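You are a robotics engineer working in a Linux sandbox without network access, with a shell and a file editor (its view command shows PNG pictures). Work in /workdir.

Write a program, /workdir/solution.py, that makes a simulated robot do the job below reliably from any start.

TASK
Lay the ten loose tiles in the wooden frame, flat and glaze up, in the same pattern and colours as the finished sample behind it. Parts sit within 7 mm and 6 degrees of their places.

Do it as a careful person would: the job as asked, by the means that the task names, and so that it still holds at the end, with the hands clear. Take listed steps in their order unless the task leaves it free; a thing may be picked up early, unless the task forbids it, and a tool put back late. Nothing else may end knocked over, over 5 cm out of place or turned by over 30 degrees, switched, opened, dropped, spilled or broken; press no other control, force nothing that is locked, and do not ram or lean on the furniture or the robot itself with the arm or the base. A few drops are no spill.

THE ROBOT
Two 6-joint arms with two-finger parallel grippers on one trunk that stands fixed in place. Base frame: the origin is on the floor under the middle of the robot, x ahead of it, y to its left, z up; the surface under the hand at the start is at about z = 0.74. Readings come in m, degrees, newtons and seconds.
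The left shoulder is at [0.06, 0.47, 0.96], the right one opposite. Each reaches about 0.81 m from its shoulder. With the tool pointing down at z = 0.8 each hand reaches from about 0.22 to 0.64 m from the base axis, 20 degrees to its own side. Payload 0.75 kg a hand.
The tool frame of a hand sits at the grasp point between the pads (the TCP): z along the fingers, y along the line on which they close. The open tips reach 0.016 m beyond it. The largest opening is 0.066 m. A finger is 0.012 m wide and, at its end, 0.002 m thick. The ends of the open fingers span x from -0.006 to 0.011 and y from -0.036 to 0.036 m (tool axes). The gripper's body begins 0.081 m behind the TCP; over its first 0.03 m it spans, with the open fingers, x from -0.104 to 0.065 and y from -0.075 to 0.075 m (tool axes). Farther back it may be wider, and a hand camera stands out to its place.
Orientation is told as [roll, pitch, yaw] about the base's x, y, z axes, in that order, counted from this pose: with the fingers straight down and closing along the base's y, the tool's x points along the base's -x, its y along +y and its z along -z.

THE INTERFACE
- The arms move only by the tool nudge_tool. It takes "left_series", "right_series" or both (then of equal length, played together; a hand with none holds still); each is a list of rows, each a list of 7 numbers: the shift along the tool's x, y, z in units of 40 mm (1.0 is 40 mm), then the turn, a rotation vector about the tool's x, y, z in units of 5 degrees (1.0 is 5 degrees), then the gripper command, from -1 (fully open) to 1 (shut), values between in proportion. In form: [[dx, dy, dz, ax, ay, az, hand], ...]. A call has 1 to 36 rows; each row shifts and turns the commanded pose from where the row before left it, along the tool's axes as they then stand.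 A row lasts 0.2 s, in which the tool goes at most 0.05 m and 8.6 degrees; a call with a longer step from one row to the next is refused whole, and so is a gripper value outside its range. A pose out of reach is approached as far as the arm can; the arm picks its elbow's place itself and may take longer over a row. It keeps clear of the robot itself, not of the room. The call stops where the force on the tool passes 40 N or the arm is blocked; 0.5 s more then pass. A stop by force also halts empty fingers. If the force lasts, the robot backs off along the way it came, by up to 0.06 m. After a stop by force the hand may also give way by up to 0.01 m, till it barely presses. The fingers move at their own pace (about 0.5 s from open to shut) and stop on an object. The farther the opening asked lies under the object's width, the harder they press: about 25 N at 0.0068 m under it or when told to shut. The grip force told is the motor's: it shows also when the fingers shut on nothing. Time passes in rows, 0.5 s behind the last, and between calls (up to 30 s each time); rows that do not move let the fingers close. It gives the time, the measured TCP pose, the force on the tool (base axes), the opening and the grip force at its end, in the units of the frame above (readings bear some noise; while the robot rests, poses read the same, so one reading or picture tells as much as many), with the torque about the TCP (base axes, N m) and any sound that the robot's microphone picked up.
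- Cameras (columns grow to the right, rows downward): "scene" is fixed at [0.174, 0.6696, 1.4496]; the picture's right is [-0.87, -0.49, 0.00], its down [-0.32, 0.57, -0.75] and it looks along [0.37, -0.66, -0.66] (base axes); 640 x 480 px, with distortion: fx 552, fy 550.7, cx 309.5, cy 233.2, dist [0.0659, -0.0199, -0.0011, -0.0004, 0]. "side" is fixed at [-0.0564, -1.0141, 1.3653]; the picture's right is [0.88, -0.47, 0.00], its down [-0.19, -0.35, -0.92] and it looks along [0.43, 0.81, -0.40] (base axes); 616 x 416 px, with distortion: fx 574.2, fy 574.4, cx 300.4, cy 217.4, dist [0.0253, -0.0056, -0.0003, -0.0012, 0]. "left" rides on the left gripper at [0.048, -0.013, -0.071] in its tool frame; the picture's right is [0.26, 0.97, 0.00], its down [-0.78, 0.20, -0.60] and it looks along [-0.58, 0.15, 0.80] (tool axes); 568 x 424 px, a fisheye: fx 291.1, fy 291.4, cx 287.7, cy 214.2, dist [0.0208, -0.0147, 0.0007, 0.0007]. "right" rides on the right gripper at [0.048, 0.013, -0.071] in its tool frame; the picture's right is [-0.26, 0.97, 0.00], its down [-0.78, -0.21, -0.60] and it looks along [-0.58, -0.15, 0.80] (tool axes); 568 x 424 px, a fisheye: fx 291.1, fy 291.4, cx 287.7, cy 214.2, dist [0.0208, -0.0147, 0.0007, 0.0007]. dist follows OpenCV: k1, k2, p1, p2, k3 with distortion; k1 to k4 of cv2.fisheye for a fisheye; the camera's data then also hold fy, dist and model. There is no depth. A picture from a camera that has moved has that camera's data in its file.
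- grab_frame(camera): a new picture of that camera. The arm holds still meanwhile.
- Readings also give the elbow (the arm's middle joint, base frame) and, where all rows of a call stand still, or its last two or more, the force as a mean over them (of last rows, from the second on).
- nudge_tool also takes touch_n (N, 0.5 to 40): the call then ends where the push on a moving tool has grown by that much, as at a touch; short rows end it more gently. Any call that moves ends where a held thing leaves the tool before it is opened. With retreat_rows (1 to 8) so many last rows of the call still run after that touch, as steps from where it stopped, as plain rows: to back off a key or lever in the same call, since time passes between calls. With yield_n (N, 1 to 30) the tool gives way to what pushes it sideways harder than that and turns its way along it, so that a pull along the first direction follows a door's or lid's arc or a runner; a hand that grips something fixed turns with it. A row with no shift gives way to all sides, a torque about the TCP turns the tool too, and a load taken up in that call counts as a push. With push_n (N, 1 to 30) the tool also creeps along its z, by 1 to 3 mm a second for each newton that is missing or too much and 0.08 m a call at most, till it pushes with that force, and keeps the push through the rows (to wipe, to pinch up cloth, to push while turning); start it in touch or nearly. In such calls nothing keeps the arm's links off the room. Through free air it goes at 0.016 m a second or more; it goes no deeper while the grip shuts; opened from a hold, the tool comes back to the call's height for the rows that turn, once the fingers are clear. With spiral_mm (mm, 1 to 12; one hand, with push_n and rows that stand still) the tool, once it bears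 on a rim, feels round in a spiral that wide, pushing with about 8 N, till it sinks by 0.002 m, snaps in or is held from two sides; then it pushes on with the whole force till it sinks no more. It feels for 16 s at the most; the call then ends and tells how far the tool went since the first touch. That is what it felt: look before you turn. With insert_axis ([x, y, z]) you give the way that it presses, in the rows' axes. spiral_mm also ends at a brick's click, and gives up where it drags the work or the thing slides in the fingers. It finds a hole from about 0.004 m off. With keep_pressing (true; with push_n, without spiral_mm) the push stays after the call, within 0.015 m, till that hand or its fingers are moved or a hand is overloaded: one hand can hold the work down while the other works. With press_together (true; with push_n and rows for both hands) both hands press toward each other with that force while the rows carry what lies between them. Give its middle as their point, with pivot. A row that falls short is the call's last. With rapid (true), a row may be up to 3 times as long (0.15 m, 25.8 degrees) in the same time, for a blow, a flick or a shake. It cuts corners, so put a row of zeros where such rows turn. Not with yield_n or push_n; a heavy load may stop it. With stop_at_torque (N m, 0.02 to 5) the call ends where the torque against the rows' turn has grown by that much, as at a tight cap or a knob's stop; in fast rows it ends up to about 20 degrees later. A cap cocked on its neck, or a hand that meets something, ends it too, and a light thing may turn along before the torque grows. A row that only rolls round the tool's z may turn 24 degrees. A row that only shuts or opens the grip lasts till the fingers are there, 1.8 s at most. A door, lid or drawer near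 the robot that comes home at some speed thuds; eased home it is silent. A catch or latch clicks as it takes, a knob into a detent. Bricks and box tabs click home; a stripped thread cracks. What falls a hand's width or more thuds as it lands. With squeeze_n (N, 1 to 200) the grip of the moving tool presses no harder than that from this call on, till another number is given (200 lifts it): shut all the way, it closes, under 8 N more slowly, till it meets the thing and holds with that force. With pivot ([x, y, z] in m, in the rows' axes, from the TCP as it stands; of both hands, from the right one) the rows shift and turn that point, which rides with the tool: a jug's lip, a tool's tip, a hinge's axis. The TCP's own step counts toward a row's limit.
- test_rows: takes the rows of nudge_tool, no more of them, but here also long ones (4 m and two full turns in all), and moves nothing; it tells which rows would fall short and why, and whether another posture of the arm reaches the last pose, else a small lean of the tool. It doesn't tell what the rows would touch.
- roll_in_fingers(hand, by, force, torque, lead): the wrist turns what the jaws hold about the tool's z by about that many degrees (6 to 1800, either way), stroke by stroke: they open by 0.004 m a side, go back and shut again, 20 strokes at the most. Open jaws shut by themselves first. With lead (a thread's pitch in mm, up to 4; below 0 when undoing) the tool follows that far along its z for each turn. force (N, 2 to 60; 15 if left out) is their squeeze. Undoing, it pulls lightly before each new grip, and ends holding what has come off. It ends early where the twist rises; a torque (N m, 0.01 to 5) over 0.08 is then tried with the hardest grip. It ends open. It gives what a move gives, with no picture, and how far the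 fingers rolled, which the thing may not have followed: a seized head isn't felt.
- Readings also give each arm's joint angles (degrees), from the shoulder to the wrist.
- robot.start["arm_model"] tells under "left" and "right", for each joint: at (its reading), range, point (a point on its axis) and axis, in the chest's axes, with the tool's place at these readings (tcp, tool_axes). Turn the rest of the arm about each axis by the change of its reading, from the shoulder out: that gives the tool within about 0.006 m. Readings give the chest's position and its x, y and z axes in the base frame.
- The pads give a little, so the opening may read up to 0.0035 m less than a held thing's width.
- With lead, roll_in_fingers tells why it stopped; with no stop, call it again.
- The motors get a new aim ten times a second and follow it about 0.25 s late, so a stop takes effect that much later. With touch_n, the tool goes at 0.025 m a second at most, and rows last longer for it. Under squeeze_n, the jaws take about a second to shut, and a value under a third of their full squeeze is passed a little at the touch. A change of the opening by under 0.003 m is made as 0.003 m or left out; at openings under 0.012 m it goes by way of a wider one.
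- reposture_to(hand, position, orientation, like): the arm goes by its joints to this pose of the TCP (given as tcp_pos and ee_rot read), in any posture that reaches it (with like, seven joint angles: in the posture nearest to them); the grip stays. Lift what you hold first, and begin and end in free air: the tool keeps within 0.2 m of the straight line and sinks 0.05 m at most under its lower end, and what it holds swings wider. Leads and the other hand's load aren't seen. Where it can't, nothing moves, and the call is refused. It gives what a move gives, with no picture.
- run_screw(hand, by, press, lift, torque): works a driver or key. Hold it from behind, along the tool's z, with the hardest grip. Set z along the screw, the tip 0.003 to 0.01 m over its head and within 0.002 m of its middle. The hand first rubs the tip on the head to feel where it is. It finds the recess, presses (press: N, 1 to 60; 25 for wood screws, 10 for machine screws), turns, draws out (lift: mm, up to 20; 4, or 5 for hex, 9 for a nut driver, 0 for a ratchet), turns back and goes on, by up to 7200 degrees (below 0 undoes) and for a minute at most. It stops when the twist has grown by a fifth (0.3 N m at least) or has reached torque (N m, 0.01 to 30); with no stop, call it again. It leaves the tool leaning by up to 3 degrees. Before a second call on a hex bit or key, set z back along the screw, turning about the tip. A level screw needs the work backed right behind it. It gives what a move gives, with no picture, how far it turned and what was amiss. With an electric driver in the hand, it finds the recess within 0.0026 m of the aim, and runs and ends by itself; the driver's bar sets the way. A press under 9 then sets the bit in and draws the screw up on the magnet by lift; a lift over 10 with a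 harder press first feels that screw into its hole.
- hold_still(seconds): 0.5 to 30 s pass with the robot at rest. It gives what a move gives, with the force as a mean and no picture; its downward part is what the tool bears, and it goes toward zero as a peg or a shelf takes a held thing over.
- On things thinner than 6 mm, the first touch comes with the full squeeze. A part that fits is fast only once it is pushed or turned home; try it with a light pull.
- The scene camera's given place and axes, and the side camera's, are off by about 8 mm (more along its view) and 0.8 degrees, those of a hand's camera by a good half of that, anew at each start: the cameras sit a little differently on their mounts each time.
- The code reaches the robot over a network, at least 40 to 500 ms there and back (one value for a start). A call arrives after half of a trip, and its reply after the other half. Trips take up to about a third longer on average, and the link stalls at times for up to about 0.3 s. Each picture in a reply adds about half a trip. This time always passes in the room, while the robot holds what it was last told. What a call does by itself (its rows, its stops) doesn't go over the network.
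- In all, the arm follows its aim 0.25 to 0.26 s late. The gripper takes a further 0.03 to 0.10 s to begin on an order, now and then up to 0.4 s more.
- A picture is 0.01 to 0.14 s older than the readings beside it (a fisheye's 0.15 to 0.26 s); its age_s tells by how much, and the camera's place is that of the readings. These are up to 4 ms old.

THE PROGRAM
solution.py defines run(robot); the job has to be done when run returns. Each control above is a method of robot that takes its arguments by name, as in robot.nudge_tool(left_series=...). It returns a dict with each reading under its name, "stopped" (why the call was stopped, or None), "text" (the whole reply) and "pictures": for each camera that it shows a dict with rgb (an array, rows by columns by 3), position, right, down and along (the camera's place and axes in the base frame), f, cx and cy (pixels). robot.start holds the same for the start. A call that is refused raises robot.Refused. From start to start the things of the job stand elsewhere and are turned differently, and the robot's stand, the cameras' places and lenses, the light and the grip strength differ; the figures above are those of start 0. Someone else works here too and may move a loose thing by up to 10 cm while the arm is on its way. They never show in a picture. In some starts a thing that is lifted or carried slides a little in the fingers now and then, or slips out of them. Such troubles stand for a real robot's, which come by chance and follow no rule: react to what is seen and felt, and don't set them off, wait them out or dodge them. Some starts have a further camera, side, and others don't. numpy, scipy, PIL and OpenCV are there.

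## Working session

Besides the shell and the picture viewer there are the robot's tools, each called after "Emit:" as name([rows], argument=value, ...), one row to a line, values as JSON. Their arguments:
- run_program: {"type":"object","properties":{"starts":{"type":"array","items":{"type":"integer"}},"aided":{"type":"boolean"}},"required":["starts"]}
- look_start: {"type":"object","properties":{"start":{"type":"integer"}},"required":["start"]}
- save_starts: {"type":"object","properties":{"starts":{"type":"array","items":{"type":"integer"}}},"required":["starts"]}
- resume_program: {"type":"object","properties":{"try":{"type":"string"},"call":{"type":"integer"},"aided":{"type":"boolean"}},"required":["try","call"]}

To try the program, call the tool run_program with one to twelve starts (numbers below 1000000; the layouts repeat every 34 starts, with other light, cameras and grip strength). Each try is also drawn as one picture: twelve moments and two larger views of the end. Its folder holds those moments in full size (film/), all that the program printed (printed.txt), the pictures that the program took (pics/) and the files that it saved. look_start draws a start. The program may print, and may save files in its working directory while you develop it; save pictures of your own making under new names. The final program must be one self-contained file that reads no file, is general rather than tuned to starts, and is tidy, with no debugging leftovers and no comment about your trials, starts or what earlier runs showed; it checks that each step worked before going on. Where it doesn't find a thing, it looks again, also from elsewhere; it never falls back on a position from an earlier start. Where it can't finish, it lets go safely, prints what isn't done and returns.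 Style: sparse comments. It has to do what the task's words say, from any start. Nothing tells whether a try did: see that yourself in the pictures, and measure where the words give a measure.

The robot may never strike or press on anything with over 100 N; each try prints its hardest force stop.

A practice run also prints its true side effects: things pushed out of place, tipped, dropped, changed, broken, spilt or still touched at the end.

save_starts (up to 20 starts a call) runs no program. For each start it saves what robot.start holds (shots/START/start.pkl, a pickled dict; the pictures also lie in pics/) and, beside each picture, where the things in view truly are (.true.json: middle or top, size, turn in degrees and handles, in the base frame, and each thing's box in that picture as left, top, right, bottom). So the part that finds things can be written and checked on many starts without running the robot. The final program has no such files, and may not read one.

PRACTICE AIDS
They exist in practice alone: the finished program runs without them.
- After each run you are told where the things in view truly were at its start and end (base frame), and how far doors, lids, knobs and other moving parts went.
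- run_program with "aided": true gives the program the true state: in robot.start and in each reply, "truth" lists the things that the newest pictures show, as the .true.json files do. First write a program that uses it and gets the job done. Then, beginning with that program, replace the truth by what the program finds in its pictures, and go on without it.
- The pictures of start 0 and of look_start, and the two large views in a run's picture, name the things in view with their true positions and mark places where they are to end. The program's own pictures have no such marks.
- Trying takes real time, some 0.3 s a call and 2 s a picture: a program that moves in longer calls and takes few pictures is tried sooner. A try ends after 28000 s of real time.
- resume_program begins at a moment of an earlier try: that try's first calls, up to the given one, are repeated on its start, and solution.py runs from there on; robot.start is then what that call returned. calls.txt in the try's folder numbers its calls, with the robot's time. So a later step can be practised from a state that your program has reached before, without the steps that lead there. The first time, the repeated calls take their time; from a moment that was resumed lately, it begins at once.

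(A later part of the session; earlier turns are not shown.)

View /workdir/view/a.png

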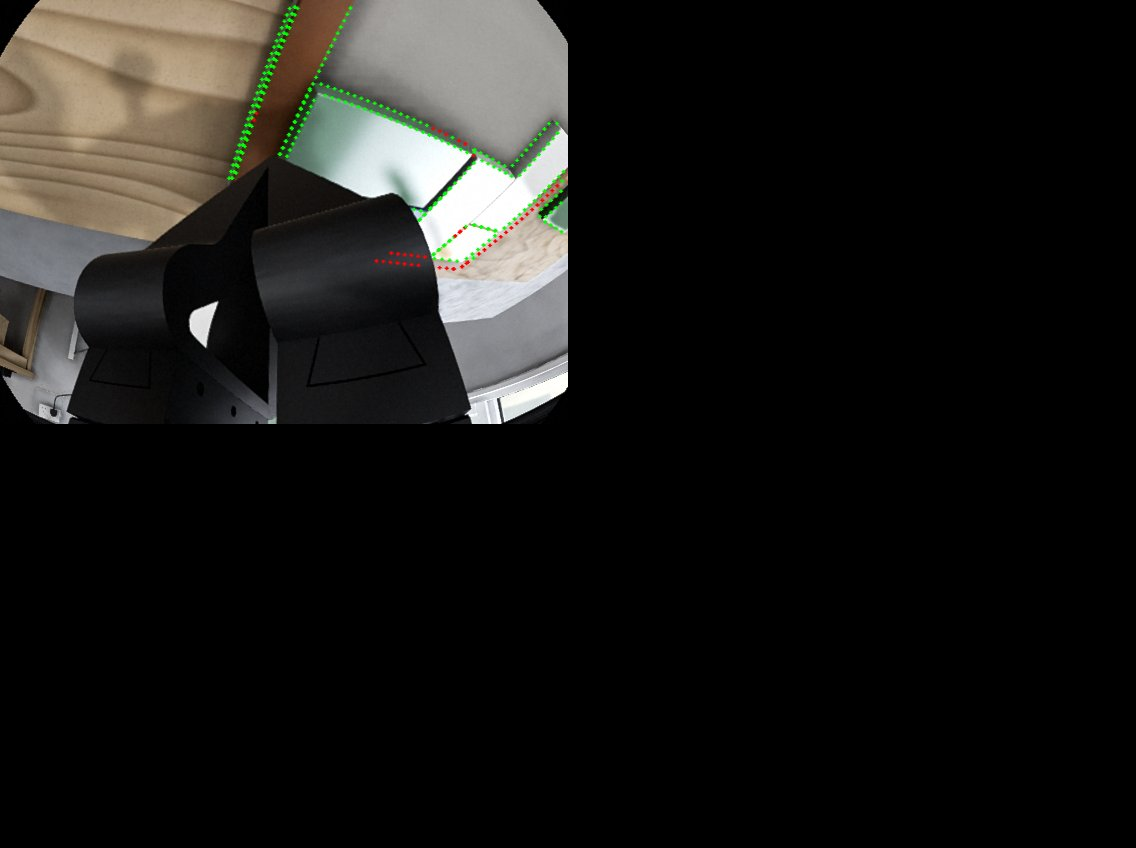

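```bash
cd /workdir/dev && ls -la && cat b.sh && cat p1_base.py p3_arm.py
```

```text
total 3196
drwxr-xr-x 4 agent agent    4096 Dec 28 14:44 .
drwxr-xr-x 9 agent agent    4096 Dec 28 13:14 ..
drwxr-xr-x 2 agent agent    4096 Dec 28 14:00 __pycache__
-rwxr-xr-x 1 agent agent     161 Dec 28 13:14 b.sh
-rwxr-xr-x 1 agent agent     174 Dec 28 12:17 build.sh
-rw-r--r-- 1 agent agent    1843 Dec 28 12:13 cal1.py
-rw-r--r-- 1 agent agent    2151 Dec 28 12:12 cal2.py
-rw-r--r-- 1 agent agent     635 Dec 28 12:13 cal3.py
-rw-r--r-- 1 agent agent    1704 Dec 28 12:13 cal4.py
-rw-r--r-- 1 agent agent     837 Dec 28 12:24 chk1.py
-rw-r--r-- 1 agent agent     983 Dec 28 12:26 chk2.py
-rw-r--r-- 1 agent agent     882 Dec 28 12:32 chk3.py
-rw-r--r-- 1 agent agent    1547 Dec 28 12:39 col.py
-rw-r--r-- 1 agent agent     878 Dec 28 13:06 d1.py
-rw-r--r-- 1 agent agent     786 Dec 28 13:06 d2.py
-rw-r--r-- 1 agent agent    2362 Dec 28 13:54 dbg.py
-rw-r--r-- 1 agent agent  270096 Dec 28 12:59 disc.pkl
-rw-r--r-- 1 agent agent     826 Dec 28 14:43 drift.py
-rw-r--r-- 1 agent agent    5516 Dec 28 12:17 e1.py
-rw-r--r-- 1 agent agent    7089 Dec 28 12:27 e2.py
-rw-r--r-- 1 agent agent    6646 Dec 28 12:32 e3.py
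-rw-r--r-- 1 agent agent     879 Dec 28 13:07 e4.py
-rw-r--r-- 1 agent agent     579 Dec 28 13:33 e5.py
-rw-r--r-- 1 agent agent    1249 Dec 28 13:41 e6.py
-rw-r--r-- 1 agent agent    1694 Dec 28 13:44 e7.py
-rw-r--r-- 1 agent agent     792 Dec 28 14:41 ev.py
-rw-r--r-- 1 agent agent     519 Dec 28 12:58 fing.py
-rw-r--r-- 1 agent agent 2112014 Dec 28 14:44 fr.pkl
-rw-r--r-- 1 agent agent    1720 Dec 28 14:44 fr1.py
-rw-r--r-- 1 agent agent    1066 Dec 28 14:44 fr2.py
-rw-r--r-- 1 agent agent     828 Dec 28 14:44 fr3.py
-rw-r--r-- 1 agent agent    5662 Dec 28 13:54 h1.py
-rw-r--r-- 1 agent agent    2208 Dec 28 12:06 kin.py
-rw-r--r-- 1 agent agent    2111 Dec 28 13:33 lib.py
-rw-r--r-- 1 agent agent     730 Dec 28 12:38 mkviews.py
-rw-r--r-- 1 agent agent     432 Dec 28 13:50 mont.py
-rw-r--r-- 1 agent agent       0 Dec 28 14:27 o.py
drwxr-xr-x 2 agent agent    4096 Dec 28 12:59 old
-rw-r--r-- 1 agent agent    6681 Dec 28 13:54 p1_base.py
-rw-r--r-- 1 agent agent   11611 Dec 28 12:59 p2_vision.py
-rw-r--r-- 1 agent agent   13731 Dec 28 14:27 p3_arm.py
-rw-r--r-- 1 agent agent   10533 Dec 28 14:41 p4_find.py
-rw-r--r-- 1 agent agent    9807 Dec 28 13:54 p5_world.py
-rw-r--r-- 1 agent agent   19481 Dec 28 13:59 p6_plan.py
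-rw-r--r-- 1 agent agent   18962 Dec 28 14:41 p7_job.py
-rw-r--r-- 1 agent agent  521631 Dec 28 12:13 poses.pkl
-rwxr-xr-x 1 agent agent     337 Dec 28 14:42 seg.sh
-rw-r--r-- 1 agent agent     446 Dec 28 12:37 smp.py
-rw-r--r-- 1 agent agent     857 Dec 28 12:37 smp2.py
-rw-r--r-- 1 agent agent     788 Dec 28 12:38 smp3.py
-rw-r--r-- 1 agent agent     290 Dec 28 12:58 sp.py
-rw-r--r-- 1 agent agent     388 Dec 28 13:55 t_dbg.py
-rw-r--r-- 1 agent agent    1455 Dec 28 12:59 t_disc.py
-rw-r--r-- 1 agent agent     839 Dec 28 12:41 t_find.py
-rw-r--r-- 1 agent agent    3421 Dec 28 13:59 t_plan.py
-rw-r--r-- 1 agent agent     660 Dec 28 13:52 t_rep.py
-rw-r--r-- 1 agent agent    1034 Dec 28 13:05 t_smp.py
-rw-r--r-- 1 agent agent     432 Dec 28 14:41 t_tip.py
-rw-r--r-- 1 agent agent     450 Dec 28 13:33 t_tr.py
-rw-r--r-- 1 agent agent    2585 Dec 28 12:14 tips.py
-rw-r--r-- 1 agent agent     955 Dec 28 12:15 tips2.py
-rw-r--r-- 1 agent agent   30171 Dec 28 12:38 views.pkl
-rw-r--r-- 1 agent agent    7749 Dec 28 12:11 vis0.py
#!/bin/bash
/workdir/dev/build.sh p1_base.py p2_vision.py p3_arm.py p4_find.py p5_world.py p6_plan.py p7_job.py "$@"; python3 -m py_compile /workdir/solution.py
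import collections
import functools
import itertools

import cv2
import numpy as np
from scipy.optimize import linear_sum_assignment
from scipy.spatial.transform import Rotation

DEG = np.pi / 180
UP, LEVEL = np.array([0.0, 0.0, 1.0]), np.array([1.0, 1.0, 0.0])
CORNERS = np.array(list(itertools.product((-1, 1), repeat=3)))

# The kit, in metres.
TABLE_Z, BOARD_Z, FLOOR_Z, RAIL_Z = 0.740, 0.752, 0.764, 0.771
BOARD_HALF = np.array([0.16, 0.44, 0.006])
FRAME_OUT, FRAME_IN = 0.122, 0.1043
TILES, CELLS, PITCH, WIDTH, THICK = 10, 4, 0.052, 0.050, 0.010
COLOURS = ("white", "yellow", "green", "blue")
PAINT = {  # top face, side face
    "wood": [(190, 163, 122), (130, 105, 75)],
    "rail": [(135, 78, 45), (80, 45, 25)],
    "floor": [(145, 143, 138), (100, 98, 95)],
    "white": [(232, 232, 229), (182, 180, 176)],
    "yellow": [(215, 172, 55), (170, 128, 42)],
    "green": [(88, 135, 98), (52, 80, 57)],
    "blue": [(48, 80, 140), (33, 46, 82)],
}
GLAZES = np.array([[0.16, 0.68], [-0.22, 0.04], [-0.30, -0.48]])  # chroma of the colours after white
WOOD = np.array([0.115, 0.22])
SAMPLE_SLOPE, SAMPLE_Z = 60 * DEG, 0.862
TIGHT, LOOSE = (0.0048, 3 * DEG), (0.006, 4.8 * DEG)  # a tile is laid within the first, and left alone within the second

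# The hand, in its tool frame. TIP lies between the fingers' lowest corners when the tool leans.
TIP = np.array([0.0098, 0.0, 0.0157])
TOOL_DOWN = np.diag([-1.0, 1.0, -1.0])
OPEN, RELEASE = 0.066, 0.058
CARRY_Z = 0.803


class Upset(Exception):
    """A step did not go as planned; the job looks again and plans anew."""


class Stuck(Exception):
    """The job cannot be finished."""


def turn(v):
    return cv2.Rodrigues(np.asarray(v, float))[0]


def turn_of(R):
    return Rotation.from_matrix(R).as_rotvec()


def about_z(a):
    return Rotation.from_rotvec(np.multiply.outer(a, UP)).as_matrix() if np.ndim(a) else turn([0, 0, a])


def heading(a):
    return np.array([np.cos(a), np.sin(a), 0.0])


def bearing(v):
    return np.arctan2(v[1], v[0])


def wrap(a, period=2 * np.pi):
    return (a + period / 2) % period - period / 2


def leaning(azimuth, lean):
    """Tool axes with the fingers leaning out toward azimuth and closing on a level line."""
    return about_z(azimuth) @ turn([0, -lean, 0]) @ TOOL_DOWN


def flat_root(shift, spin):
    """Root of the pose covariance of a thing that lies flat."""
    return np.eye(6)[:, [0, 1, 5]] * [shift, shift, spin]


def full_root(shift, spin):
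    return np.diag([shift] * 3 + [spin] * 3)


@functools.cache
def hand_points(opening, pitch=0.0015):
    """Points on the fingers and on the gripper's body, in tool axes from TIP."""
    fingers = [(x, side * (opening / 2 + y), 0.016 - back)
               for back in np.r_[0:0.015:pitch, 0.015:0.06:4 * pitch] for side in (1, -1)
               for x in (-0.1 * back, 0.0105 + 0.29 * back) for y in (0, 0.0015 + 0.23 * back)]
    ends = [(x, side * (opening / 2 + 0.0015), 0.016) for x in np.arange(pitch / 2, 0.01, pitch / 2) for side in (1, -1)]
    body = [(x, y, -0.081) for x in (-0.104, 0.065) for y in np.linspace(-0.075, 0.075, 7)]
    return np.array(fingers + ends + body) - TIP


def gaps(points, boxes):
    """For each box (middle, axes, half sizes), how far each point stays beside or above it."""
    out = np.ones((len(boxes), *points.shape[:-1]))
    for i, (p, R, half) in enumerate(boxes):
        x, y, z = np.moveaxis((points - p) @ R, -1, 0)
        out[i] = np.maximum(np.maximum(np.abs(x) - half[0], np.abs(y) - half[1]), z - half[2])
    return out


def clearance(points, boxes):
    """The least gap of each set of points to the boxes."""
    return gaps(points, boxes).min(axis=(0, -1), initial=1)


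class Body:
    """A rigid thing made of boxes, each (middle, half sizes, paint) in the thing's own axes."""

    def __init__(self, p, yaw, parts):
        self.p, self.R, self.parts = np.array(p, float), about_z(yaw), parts
        self.carrier, self.fit, self.shown, self.missed = None, 0.0, 0, 0
        self.found = self.flat = True

    @property
    def yaw(self):
        return bearing(self.R[:, 0])

    @property
    def tilt(self):
        return np.arccos(min(self.R[2, 2], 1))

    def local(self, points):
        return (points - self.p) @ self.R

    def place(self, points):
        return self.p + points @ self.R.T

    def boxes(self):
        return [(self.place(middle), self.R, half) for middle, half, _ in self.parts]


class Tile(Body):
    def __init__(self, p, yaw, colour, cells):
        self.cells, self.hues = cells, np.zeros(len(COLOURS))
        self.half = np.array([WIDTH + (cells - 1) * PITCH, WIDTH, THICK]) / 2
        super().__init__(p, yaw, [(np.zeros(3), self.half, colour)])
        self.period = cells * np.pi / 2
        self.corners = CORNERS * self.half
        ring = self.corners[[0, 2, 6, 4, 0]] * LEVEL
        self.rim = np.vstack([np.linspace(a, b, round(np.abs(a - b).max() / 0.005), False) for a, b in zip(ring, ring[1:])])

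    @property
    def colour(self):
        return self.parts[0][2]

    def paint(self, hues):
        """Glare only ever pales a glaze, so the strongest hue seen counts."""
        self.hues = np.maximum(self.hues, hues)
        self.parts = [(np.zeros(3), self.half, COLOURS[self.hues.argmax()])]


class Frame(Body):
    def __init__(self, p, yaw):
        backer, rail, band = (FLOOR_Z - BOARD_Z) / 2, (RAIL_Z - FLOOR_Z) / 2, (FRAME_OUT - FRAME_IN) / 2
        parts = [(-UP * backer, np.array([FRAME_OUT, FRAME_OUT, backer]), "floor")]
        for k in range(4):
            half = [FRAME_OUT, band, rail] if k % 2 else [band, FRAME_OUT, rail]
            parts.append((heading(k * np.pi / 2) * (FRAME_IN + band) + UP * rail, np.array(half), "rail"))
        super().__init__([*p[:2], FLOOR_Z], yaw, parts)


class Slot:
    """A tile's place in the pattern, in the frame's axes."""

    def __init__(self, cells, colour):
        self.spots = np.array([divmod(cell, CELLS) for cell in cells])
        self.cells, self.colour = len(cells), colour
        self.middle = np.r_[((CELLS - 1) / 2 - self.spots.mean(0)) * PITCH, THICK / 2]
        self.half = np.r_[WIDTH + np.ptp(self.spots, axis=0) * PITCH, THICK] / 2
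        self.yaw = np.pi / 2 if self.half[1] > self.half[0] else 0.0
        self.tile, self.done, self.tries, self.widened = None, False, 0, 0

    def __str__(self):
        return "the %s tile at row %d, column %d" % (self.colour, *self.spots[0] + 1)

    def borders(self, other, way):
        """Whether the other slot lies right beside this one, that way."""
        return other is not self and any((spot == other.spots).all(1).any() for spot in self.spots - np.round(way[:2]))
class Friction:
    """Per joint, the reading minus the command: a usual part, a part of this posture, and one by direction."""

    DRIFT = np.array([0.05, 0.2, 0.2, 0.1, 0.1, 0.1]) * DEG
    NOISE = np.array([0.03, 0.05, 0.08, 0.45, 0.45, 0.45]) * DEG

    def __init__(self):
        self.parts = np.array([[0, 0.45, 0, 0, 0, 0], np.zeros(6), [-0.1, -0.75, -0.25, -0.1, -0.1, -0.1]]).T * DEG
        doubt = np.array([[0.05, 0.3, 0.2, 0.1, 0.1, 0.1], self.DRIFT / DEG, [0.05, 0.3, 0.15, 0.1, 0.1, 0.1]]).T * DEG
        self.doubt = doubt[:, :, None] ** 2 * np.eye(3)

    def lag(self, way, load):
        return (self.terms(way, load) * self.parts).sum(1)

    @staticmethod
    def terms(way, load):
        scale = np.array([1, load, 1, 1, 1, 1])
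        return np.c_[scale, np.ones(6), way * scale]

    def travel(self, angle):
        keep = np.exp(-(angle + 0.3 * DEG) / (15 * DEG))
        self.parts[:, 1] *= keep
        self.doubt = self.doubt * np.outer([1, keep, 1], [1, keep, 1])
        self.doubt[:, 1, 1] += (1 - keep ** 2) * self.DRIFT ** 2

    def learn(self, way, load, lag, moved):
        h = self.terms(way, load)
        pull = (self.doubt @ h[..., None])[..., 0]
        gain = pull / ((pull * h).sum(1) + self.NOISE ** 2)[:, None] * moved[:, None]
        self.parts += gain * np.clip(lag - self.lag(way, load), -DEG, DEG)[:, None]
        self.doubt -= gain[:, :, None] * pull[:, None]


class Arm:
    """One arm: its joint model, what the pictures have shown about that model's errors, and its moves."""

    # Joint offsets, camera mount shift and turn, shift of the arm's base.
    DOUBT = np.r_[np.array([1.5, 1, 1, 4, 2, 4]) * DEG, [0.005] * 3, [0.5 * DEG] * 3, 0.014, 0.014, 0.004]
    PLAY = np.r_[np.array([0.06, 0.06, 0.06, 0.15, 0.15, 0.15]) * DEG, np.zeros(9)]
    MARGIN = np.array([5, 0.7, 14, 5, 5, 5]) * DEG

    def __init__(self, robot, name):
        self.robot, self.name = robot, name
        model = robot.start["arm_model"][name]
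        self.joints = [i for i, (low, high) in enumerate(model["range"]) if high > low]
        axes, chest = np.array(robot.start["chest axes"]).T, np.array(robot.start["chest position"])
        self.zero = np.array(model["at"])[self.joints] * DEG
        self.low, self.high = np.array(model["range"])[self.joints].T * DEG + [self.MARGIN, -self.MARGIN]
        self.pivots = np.array(model["point"])[self.joints] @ axes.T + chest
        self.axes = np.array(model["axis"])[self.joints] @ axes.T
        self.axes /= np.linalg.norm(self.axes, axis=1)[:, None]
        self.home = (axes @ model["tcp"] + chest, Rotation.from_matrix(axes @ np.array(model["tool_axes"]).T).as_matrix())
        self.shoulder = self.pivots[1]
        self.side = np.sign(self.shoulder[1])
        self.hand = np.linalg.norm(self.home[0] - self.pivots[4])
        self.upper, self.fore = np.linalg.norm(np.diff(self.pivots[[1, 2, 4]], axis=0), axis=1)
        elbow = self.forward(self.high)[3][2] - self.shoulder
        self.droop = np.arccos(elbow[2] / self.upper)
        self.error, self.doubt = np.zeros(15), np.diag(self.DOUBT ** 2)
        self.friction, self.grip, self.way, self.adrift = Friction(), OPEN, np.ones(6), False
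        self.read(robot.start)
        self.command, self.aim = self.q, self.forward(self.q)[:2]
        view = View(robot.start["pictures"][name])
        self.mount = (self.aim[1].T @ (view.p - self.aim[0]), self.aim[1].T @ view.R)

    def forward(self, q):
        R, t, axes, pivots = np.eye(3), np.zeros(3), [], []
        for axis, pivot, angle in zip(self.axes, self.pivots, q - self.zero):
            axes.append(R @ axis)
            pivots.append(R @ pivot + t)
            Q = turn(axis * angle)
            t, R = t + R @ (pivot - Q @ pivot), R @ Q
        return R @ self.home[0] + t, R @ self.home[1], np.array(axes), np.array(pivots)

    def pose(self, q=None, error=None):
        """True place of TIP, true tool axes, and their Jacobian."""
        error = self.error if error is None else error
        p, R, axes, pivots = self.forward((self.q if q is None else q) + error[:6])
        p = p + R @ TIP
        return p + error[12:], R, np.vstack([np.cross(axes, p - pivots).T, axes.T])

    @property
    def tip(self):
        return self.pose()[0]

    def camera(self, error=None):
        error = self.error if error is None else error
        p, R, _ = self.pose(error=error)
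        return p + R @ (self.mount[0] + error[6:9] - TIP), R @ turn(error[9:12]) @ self.mount[1]

    def camera_slope(self):
        p, R = self.camera()
        moved = [self.camera(self.error + 1e-5 * d) for d in np.eye(15)]
        return np.array([np.r_[a - p, turn_of(B @ R.T)] for a, B in moved]).T * 1e5

    def sight(self, view):
        """Put a view at the camera's modelled pose; gives the root of that pose's covariance."""
        view.p, view.R = self.camera()
        return np.c_[self.camera_slope() @ np.linalg.cholesky(self.doubt), full_root(0.0003, 0.08 * DEG)]

    def learn(self, moved, narrow=None):
        """Take over how far a picture moved the view that sight gave."""
        root = np.linalg.cholesky(self.doubt)
        self.error = self.error + root @ moved[:15]
        if narrow is not None:
            self.doubt = root @ narrow[:15] @ narrow[:15].T @ root.T

    def learn_tip(self, seen):
        """Fit the camera's mount to where it sees TIP, given in the camera's axes."""
        arm = turn(self.error[9:12]) @ self.mount[1] @ seen
        slope = np.c_[np.zeros((3, 6)), np.eye(3), np.cross(np.eye(3), arm).T, np.zeros((3, 3))]
        gain = self.doubt @ slope.T @ np.linalg.inv(slope @ self.doubt @ slope.T + np.eye(3) * 0.0004 ** 2)
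        self.error = self.error + gain @ (TIP - self.mount[0] - self.error[6:9] - arm)
        self.doubt = self.doubt - gain @ slope @ self.doubt

    def read(self, state):
        """Take the joint readings, refined by the TCP's, which are rounded apart from them."""
        self.state, self.gap = state, state[self.name + "_finger_gap"]
        q = np.array(state[self.name + "_joint angles"])[self.joints] * DEG
        R = Rotation.from_euler("xyz", state[self.name + "_ee_rot"], degrees=True).as_matrix() @ TOOL_DOWN
        p, Q, axes, pivots = self.forward(q)
        J = np.vstack([6 * np.cross(axes, p - pivots).T, axes.T])
        miss = np.r_[6 * (state[self.name + "_tcp_pos"] - p), turn_of(R @ Q.T)]
        self.q = q + np.linalg.solve(J.T @ J + np.eye(6), J.T @ miss)

    def spare(self, tip, R):
        """How much reach is left at this pose; low down, the shoulder's limit cuts it short."""
        wrist = tip - self.error[12:] - R @ (TIP + UP * self.hand) - self.shoulder
        out, up = np.linalg.norm(wrist[..., :2], axis=-1), wrist[..., 2]
        tilt = np.minimum(np.arctan2(out, up), self.droop + self.error[1])
        return self.fore - np.hypot(out - self.upper * np.sin(tilt), up - self.upper * np.cos(tilt))

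    def approach(self, tip, R, q, free):
        """Set the free joints, within their limits, for the tip's place first and the tool's turn second."""
        weight = np.array([1.0] * 3 + [0.02 if len(free) > 3 else 0] * 3)
        for _ in range(40):
            p, Q, J = self.pose(q)
            miss, joints = np.r_[tip - p, turn_of(R @ Q.T)] * weight, free
            for _ in range(2):
                A, step = J[:, joints] * weight[:, None], np.zeros(6)
                step[joints] = np.linalg.solve(A.T @ A + 1e-8 * np.eye(len(joints)), A.T @ miss)
                joints = [j for j in joints if not (q[j] <= self.low[j] and step[j] < 0 or q[j] >= self.high[j] and step[j] > 0)]
            q = np.clip(q + step * min(1, 0.4 / (np.abs(step).max() + 1e-12)), self.low, self.high)
            if np.abs(step).max() < 1e-4:
                break
        return q

    def postures(self, tip, R):
        """The joint readings, for either bend of the wrist, that truly give this pose."""
        wrist = tip - R @ (TIP + UP * self.hand) - self.shoulder - self.error[12:]
        q = np.array([-self.side * bearing(wrist), 35 * DEG, 80 * DEG, 0, 0, 0]) - self.error[:6]
        for _ in range(12):
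            _, _, axes, pivots = self.forward(q + self.error[:6])
            J = np.cross(axes[:3], pivots[4] - pivots[:3]).T
            step = np.linalg.solve(J.T @ J + 1e-7 * np.eye(3), J.T @ (wrist + self.shoulder - pivots[4]))
            q[:3] += step * min(1, 0.5 / (np.abs(step).max() + 1e-12))
            q[2] = max(q[2], self.low[2])
        _, Q, axes, _ = self.forward(q + self.error[:6])
        side = np.cross(axes[3], axes[4])
        basis = np.array([axes[3], axes[4], side]).T
        M = basis.T @ R @ Q.T @ basis
        found = []
        for sign in (1, -1):
            bend = [np.arctan2(sign * M[1, 0], -sign * M[2, 0]), sign * np.arccos(np.clip(M[0, 0], -1, 1)),
                    np.arctan2(sign * M[0, 1], sign * M[0, 2])]
            goal = self.approach(tip, R, wrap(q + np.r_[0, 0, 0, bend]), list(range(6)))
            p, Q1, _ = self.pose(goal)
            if np.linalg.norm(p - tip) < 0.001 and np.linalg.norm(turn_of(Q1 @ R.T)) < 2 * DEG:
                found.append(goal)
        return found

    def route(self, tip, R, start, step=0.025):
        """Joint targets that take the tip along a straight line while the tool turns as evenly as it can to R."""
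        p, R0, _ = self.pose(start)
        swing, options = turn_of(R @ R0.T), []
        for goal in self.postures(tip, R):
            n = int(max(np.linalg.norm(tip - p) / step, np.abs(goal - start).max() / (8 * DEG))) + 1
            path, q, worst = [], start, 0
            for s in np.arange(1, n) / n:
                Q = turn(swing * s) @ R0
                q = self.approach(p + (tip - p) * s, Q, np.r_[q[:3], start[3] + (goal[3] - start[3]) * s, q[4:]], [0, 1, 2, 4, 5])
                worst = max(worst, np.linalg.norm(turn_of(self.pose(q)[1] @ Q.T)))
                path.append(q)
            if np.abs(q - goal).max() > 40 * DEG:
                path = [self.approach(p + (tip - p) * s, R, start + (goal - start) * s, [0, 1, 2]) for s in np.arange(1, n) / n]
                worst += 60 * DEG
            options.append((worst + 0.03 * np.abs(goal - start).max() + 0.3 * max(abs(goal[3]) - 100 * DEG, 0), path + [goal]))
        if not options:
            raise Upset("out of reach")
        return min(options, key=lambda option: option[0])[1]

    def line(self, tip, step=0.006):
        """Joint targets for a short straight move with the wrist at rest, as its joints stick and slip."""
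        p, R, _ = self.pose()
        n = int(np.linalg.norm(tip - p) / step) + 1
        return [self.approach(p + (tip - p) * k / n, R, self.q, [0, 1, 2]) for k in range(1, n + 1)]

    def send(self, commands):
        """Play joint commands as rows of tool steps, splitting any that are too long."""
        squeeze = float(np.clip(1 - 2 * self.grip / OPEN, -1, 1))
        rows, aims = [], []
        for command in commands:
            (p, R), (p1, R1) = self.aim, self.forward(command)[:2]
            spin = turn_of(R.T @ R1)
            n = int(max(np.linalg.norm(p1 - p) / 0.045, np.linalg.norm(spin) / (8 * DEG))) + 1
            for k in range(1, n + 1):
                rows.append([*map(float, np.r_[R.T @ (p1 - p) / 0.04, spin / (5 * DEG)] / n), squeeze])
                R = R @ turn(spin / n)
                aims.append((p + (p1 - p) * k / n, R))
            self.command, self.aim = command, (p1, R1)
        for first in range(0, len(rows), 36):
            self.read(self.robot.nudge_tool(**{self.name + "_series": rows[first:first + 36]}))
            sag = self.friction.lag(0, self.load(self.q))
            (p, R), (p1, R1) = self.forward(self.q - sag)[:2], aims[first:first + 36][-1]
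            if self.state["stopped"] or np.linalg.norm(p1 - p) > 0.03 or np.linalg.norm(turn_of(R.T @ R1)) > 7 * DEG:
                self.command, self.aim, self.adrift = self.q, self.forward(self.q)[:2], True
                raise Upset(self.state["stopped"] or "the arm fell short")

    def anchor(self):
        """After a stop the commanded pose is unknown; a move to the present pose makes it known again."""
        pose = [self.state[self.name + key] for key in ("_tcp_pos", "_ee_rot", "_joint angles")]
        self.adrift = False
        self.read(self.robot.reposture_to(hand=self.name, position=pose[0], orientation=pose[1], like=pose[2]))
        self.command, self.aim = self.q, self.forward(self.q)[:2]

    def load(self, q):
        return np.linalg.norm((self.forward(q)[3][4] - self.shoulder)[:2]) / 0.55

    def follow(self, path, free=True):
        """Run through joint targets, leading each joint by its friction, and learn that friction in free air."""
        travel = np.abs(path - self.q).max(0)
        self.friction.travel(travel[:3].max())
        self.doubt = self.doubt + np.diag(self.PLAY ** 2) * min(1, 0.1 + travel.max() / (20 * DEG))
        commands, before, lag, moved = [], self.q, self.q - self.command, np.zeros(6, bool)
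        goes_on = travel < (0 if free else 1.5 * DEG)
        for q in path:
            moves = np.abs(q - before) > 0.03 * DEG
            goes_on &= ~moves | (np.sign(q - before) == self.way)
            self.way, moved = np.where(moves, np.sign(q - before), self.way), moved | moves
            lag = np.where(moves & ~goes_on, self.friction.lag(self.way, self.load(q)), lag)
            commands.append(q - lag)
            before = np.where(moves, q, before)
        self.send(commands + commands[-1:])
        if free:
            self.friction.learn(self.way, self.load(self.q), self.q - self.command, moved)

    def fingers(self, opening):
        self.grip = opening
        self.send([self.command])
```

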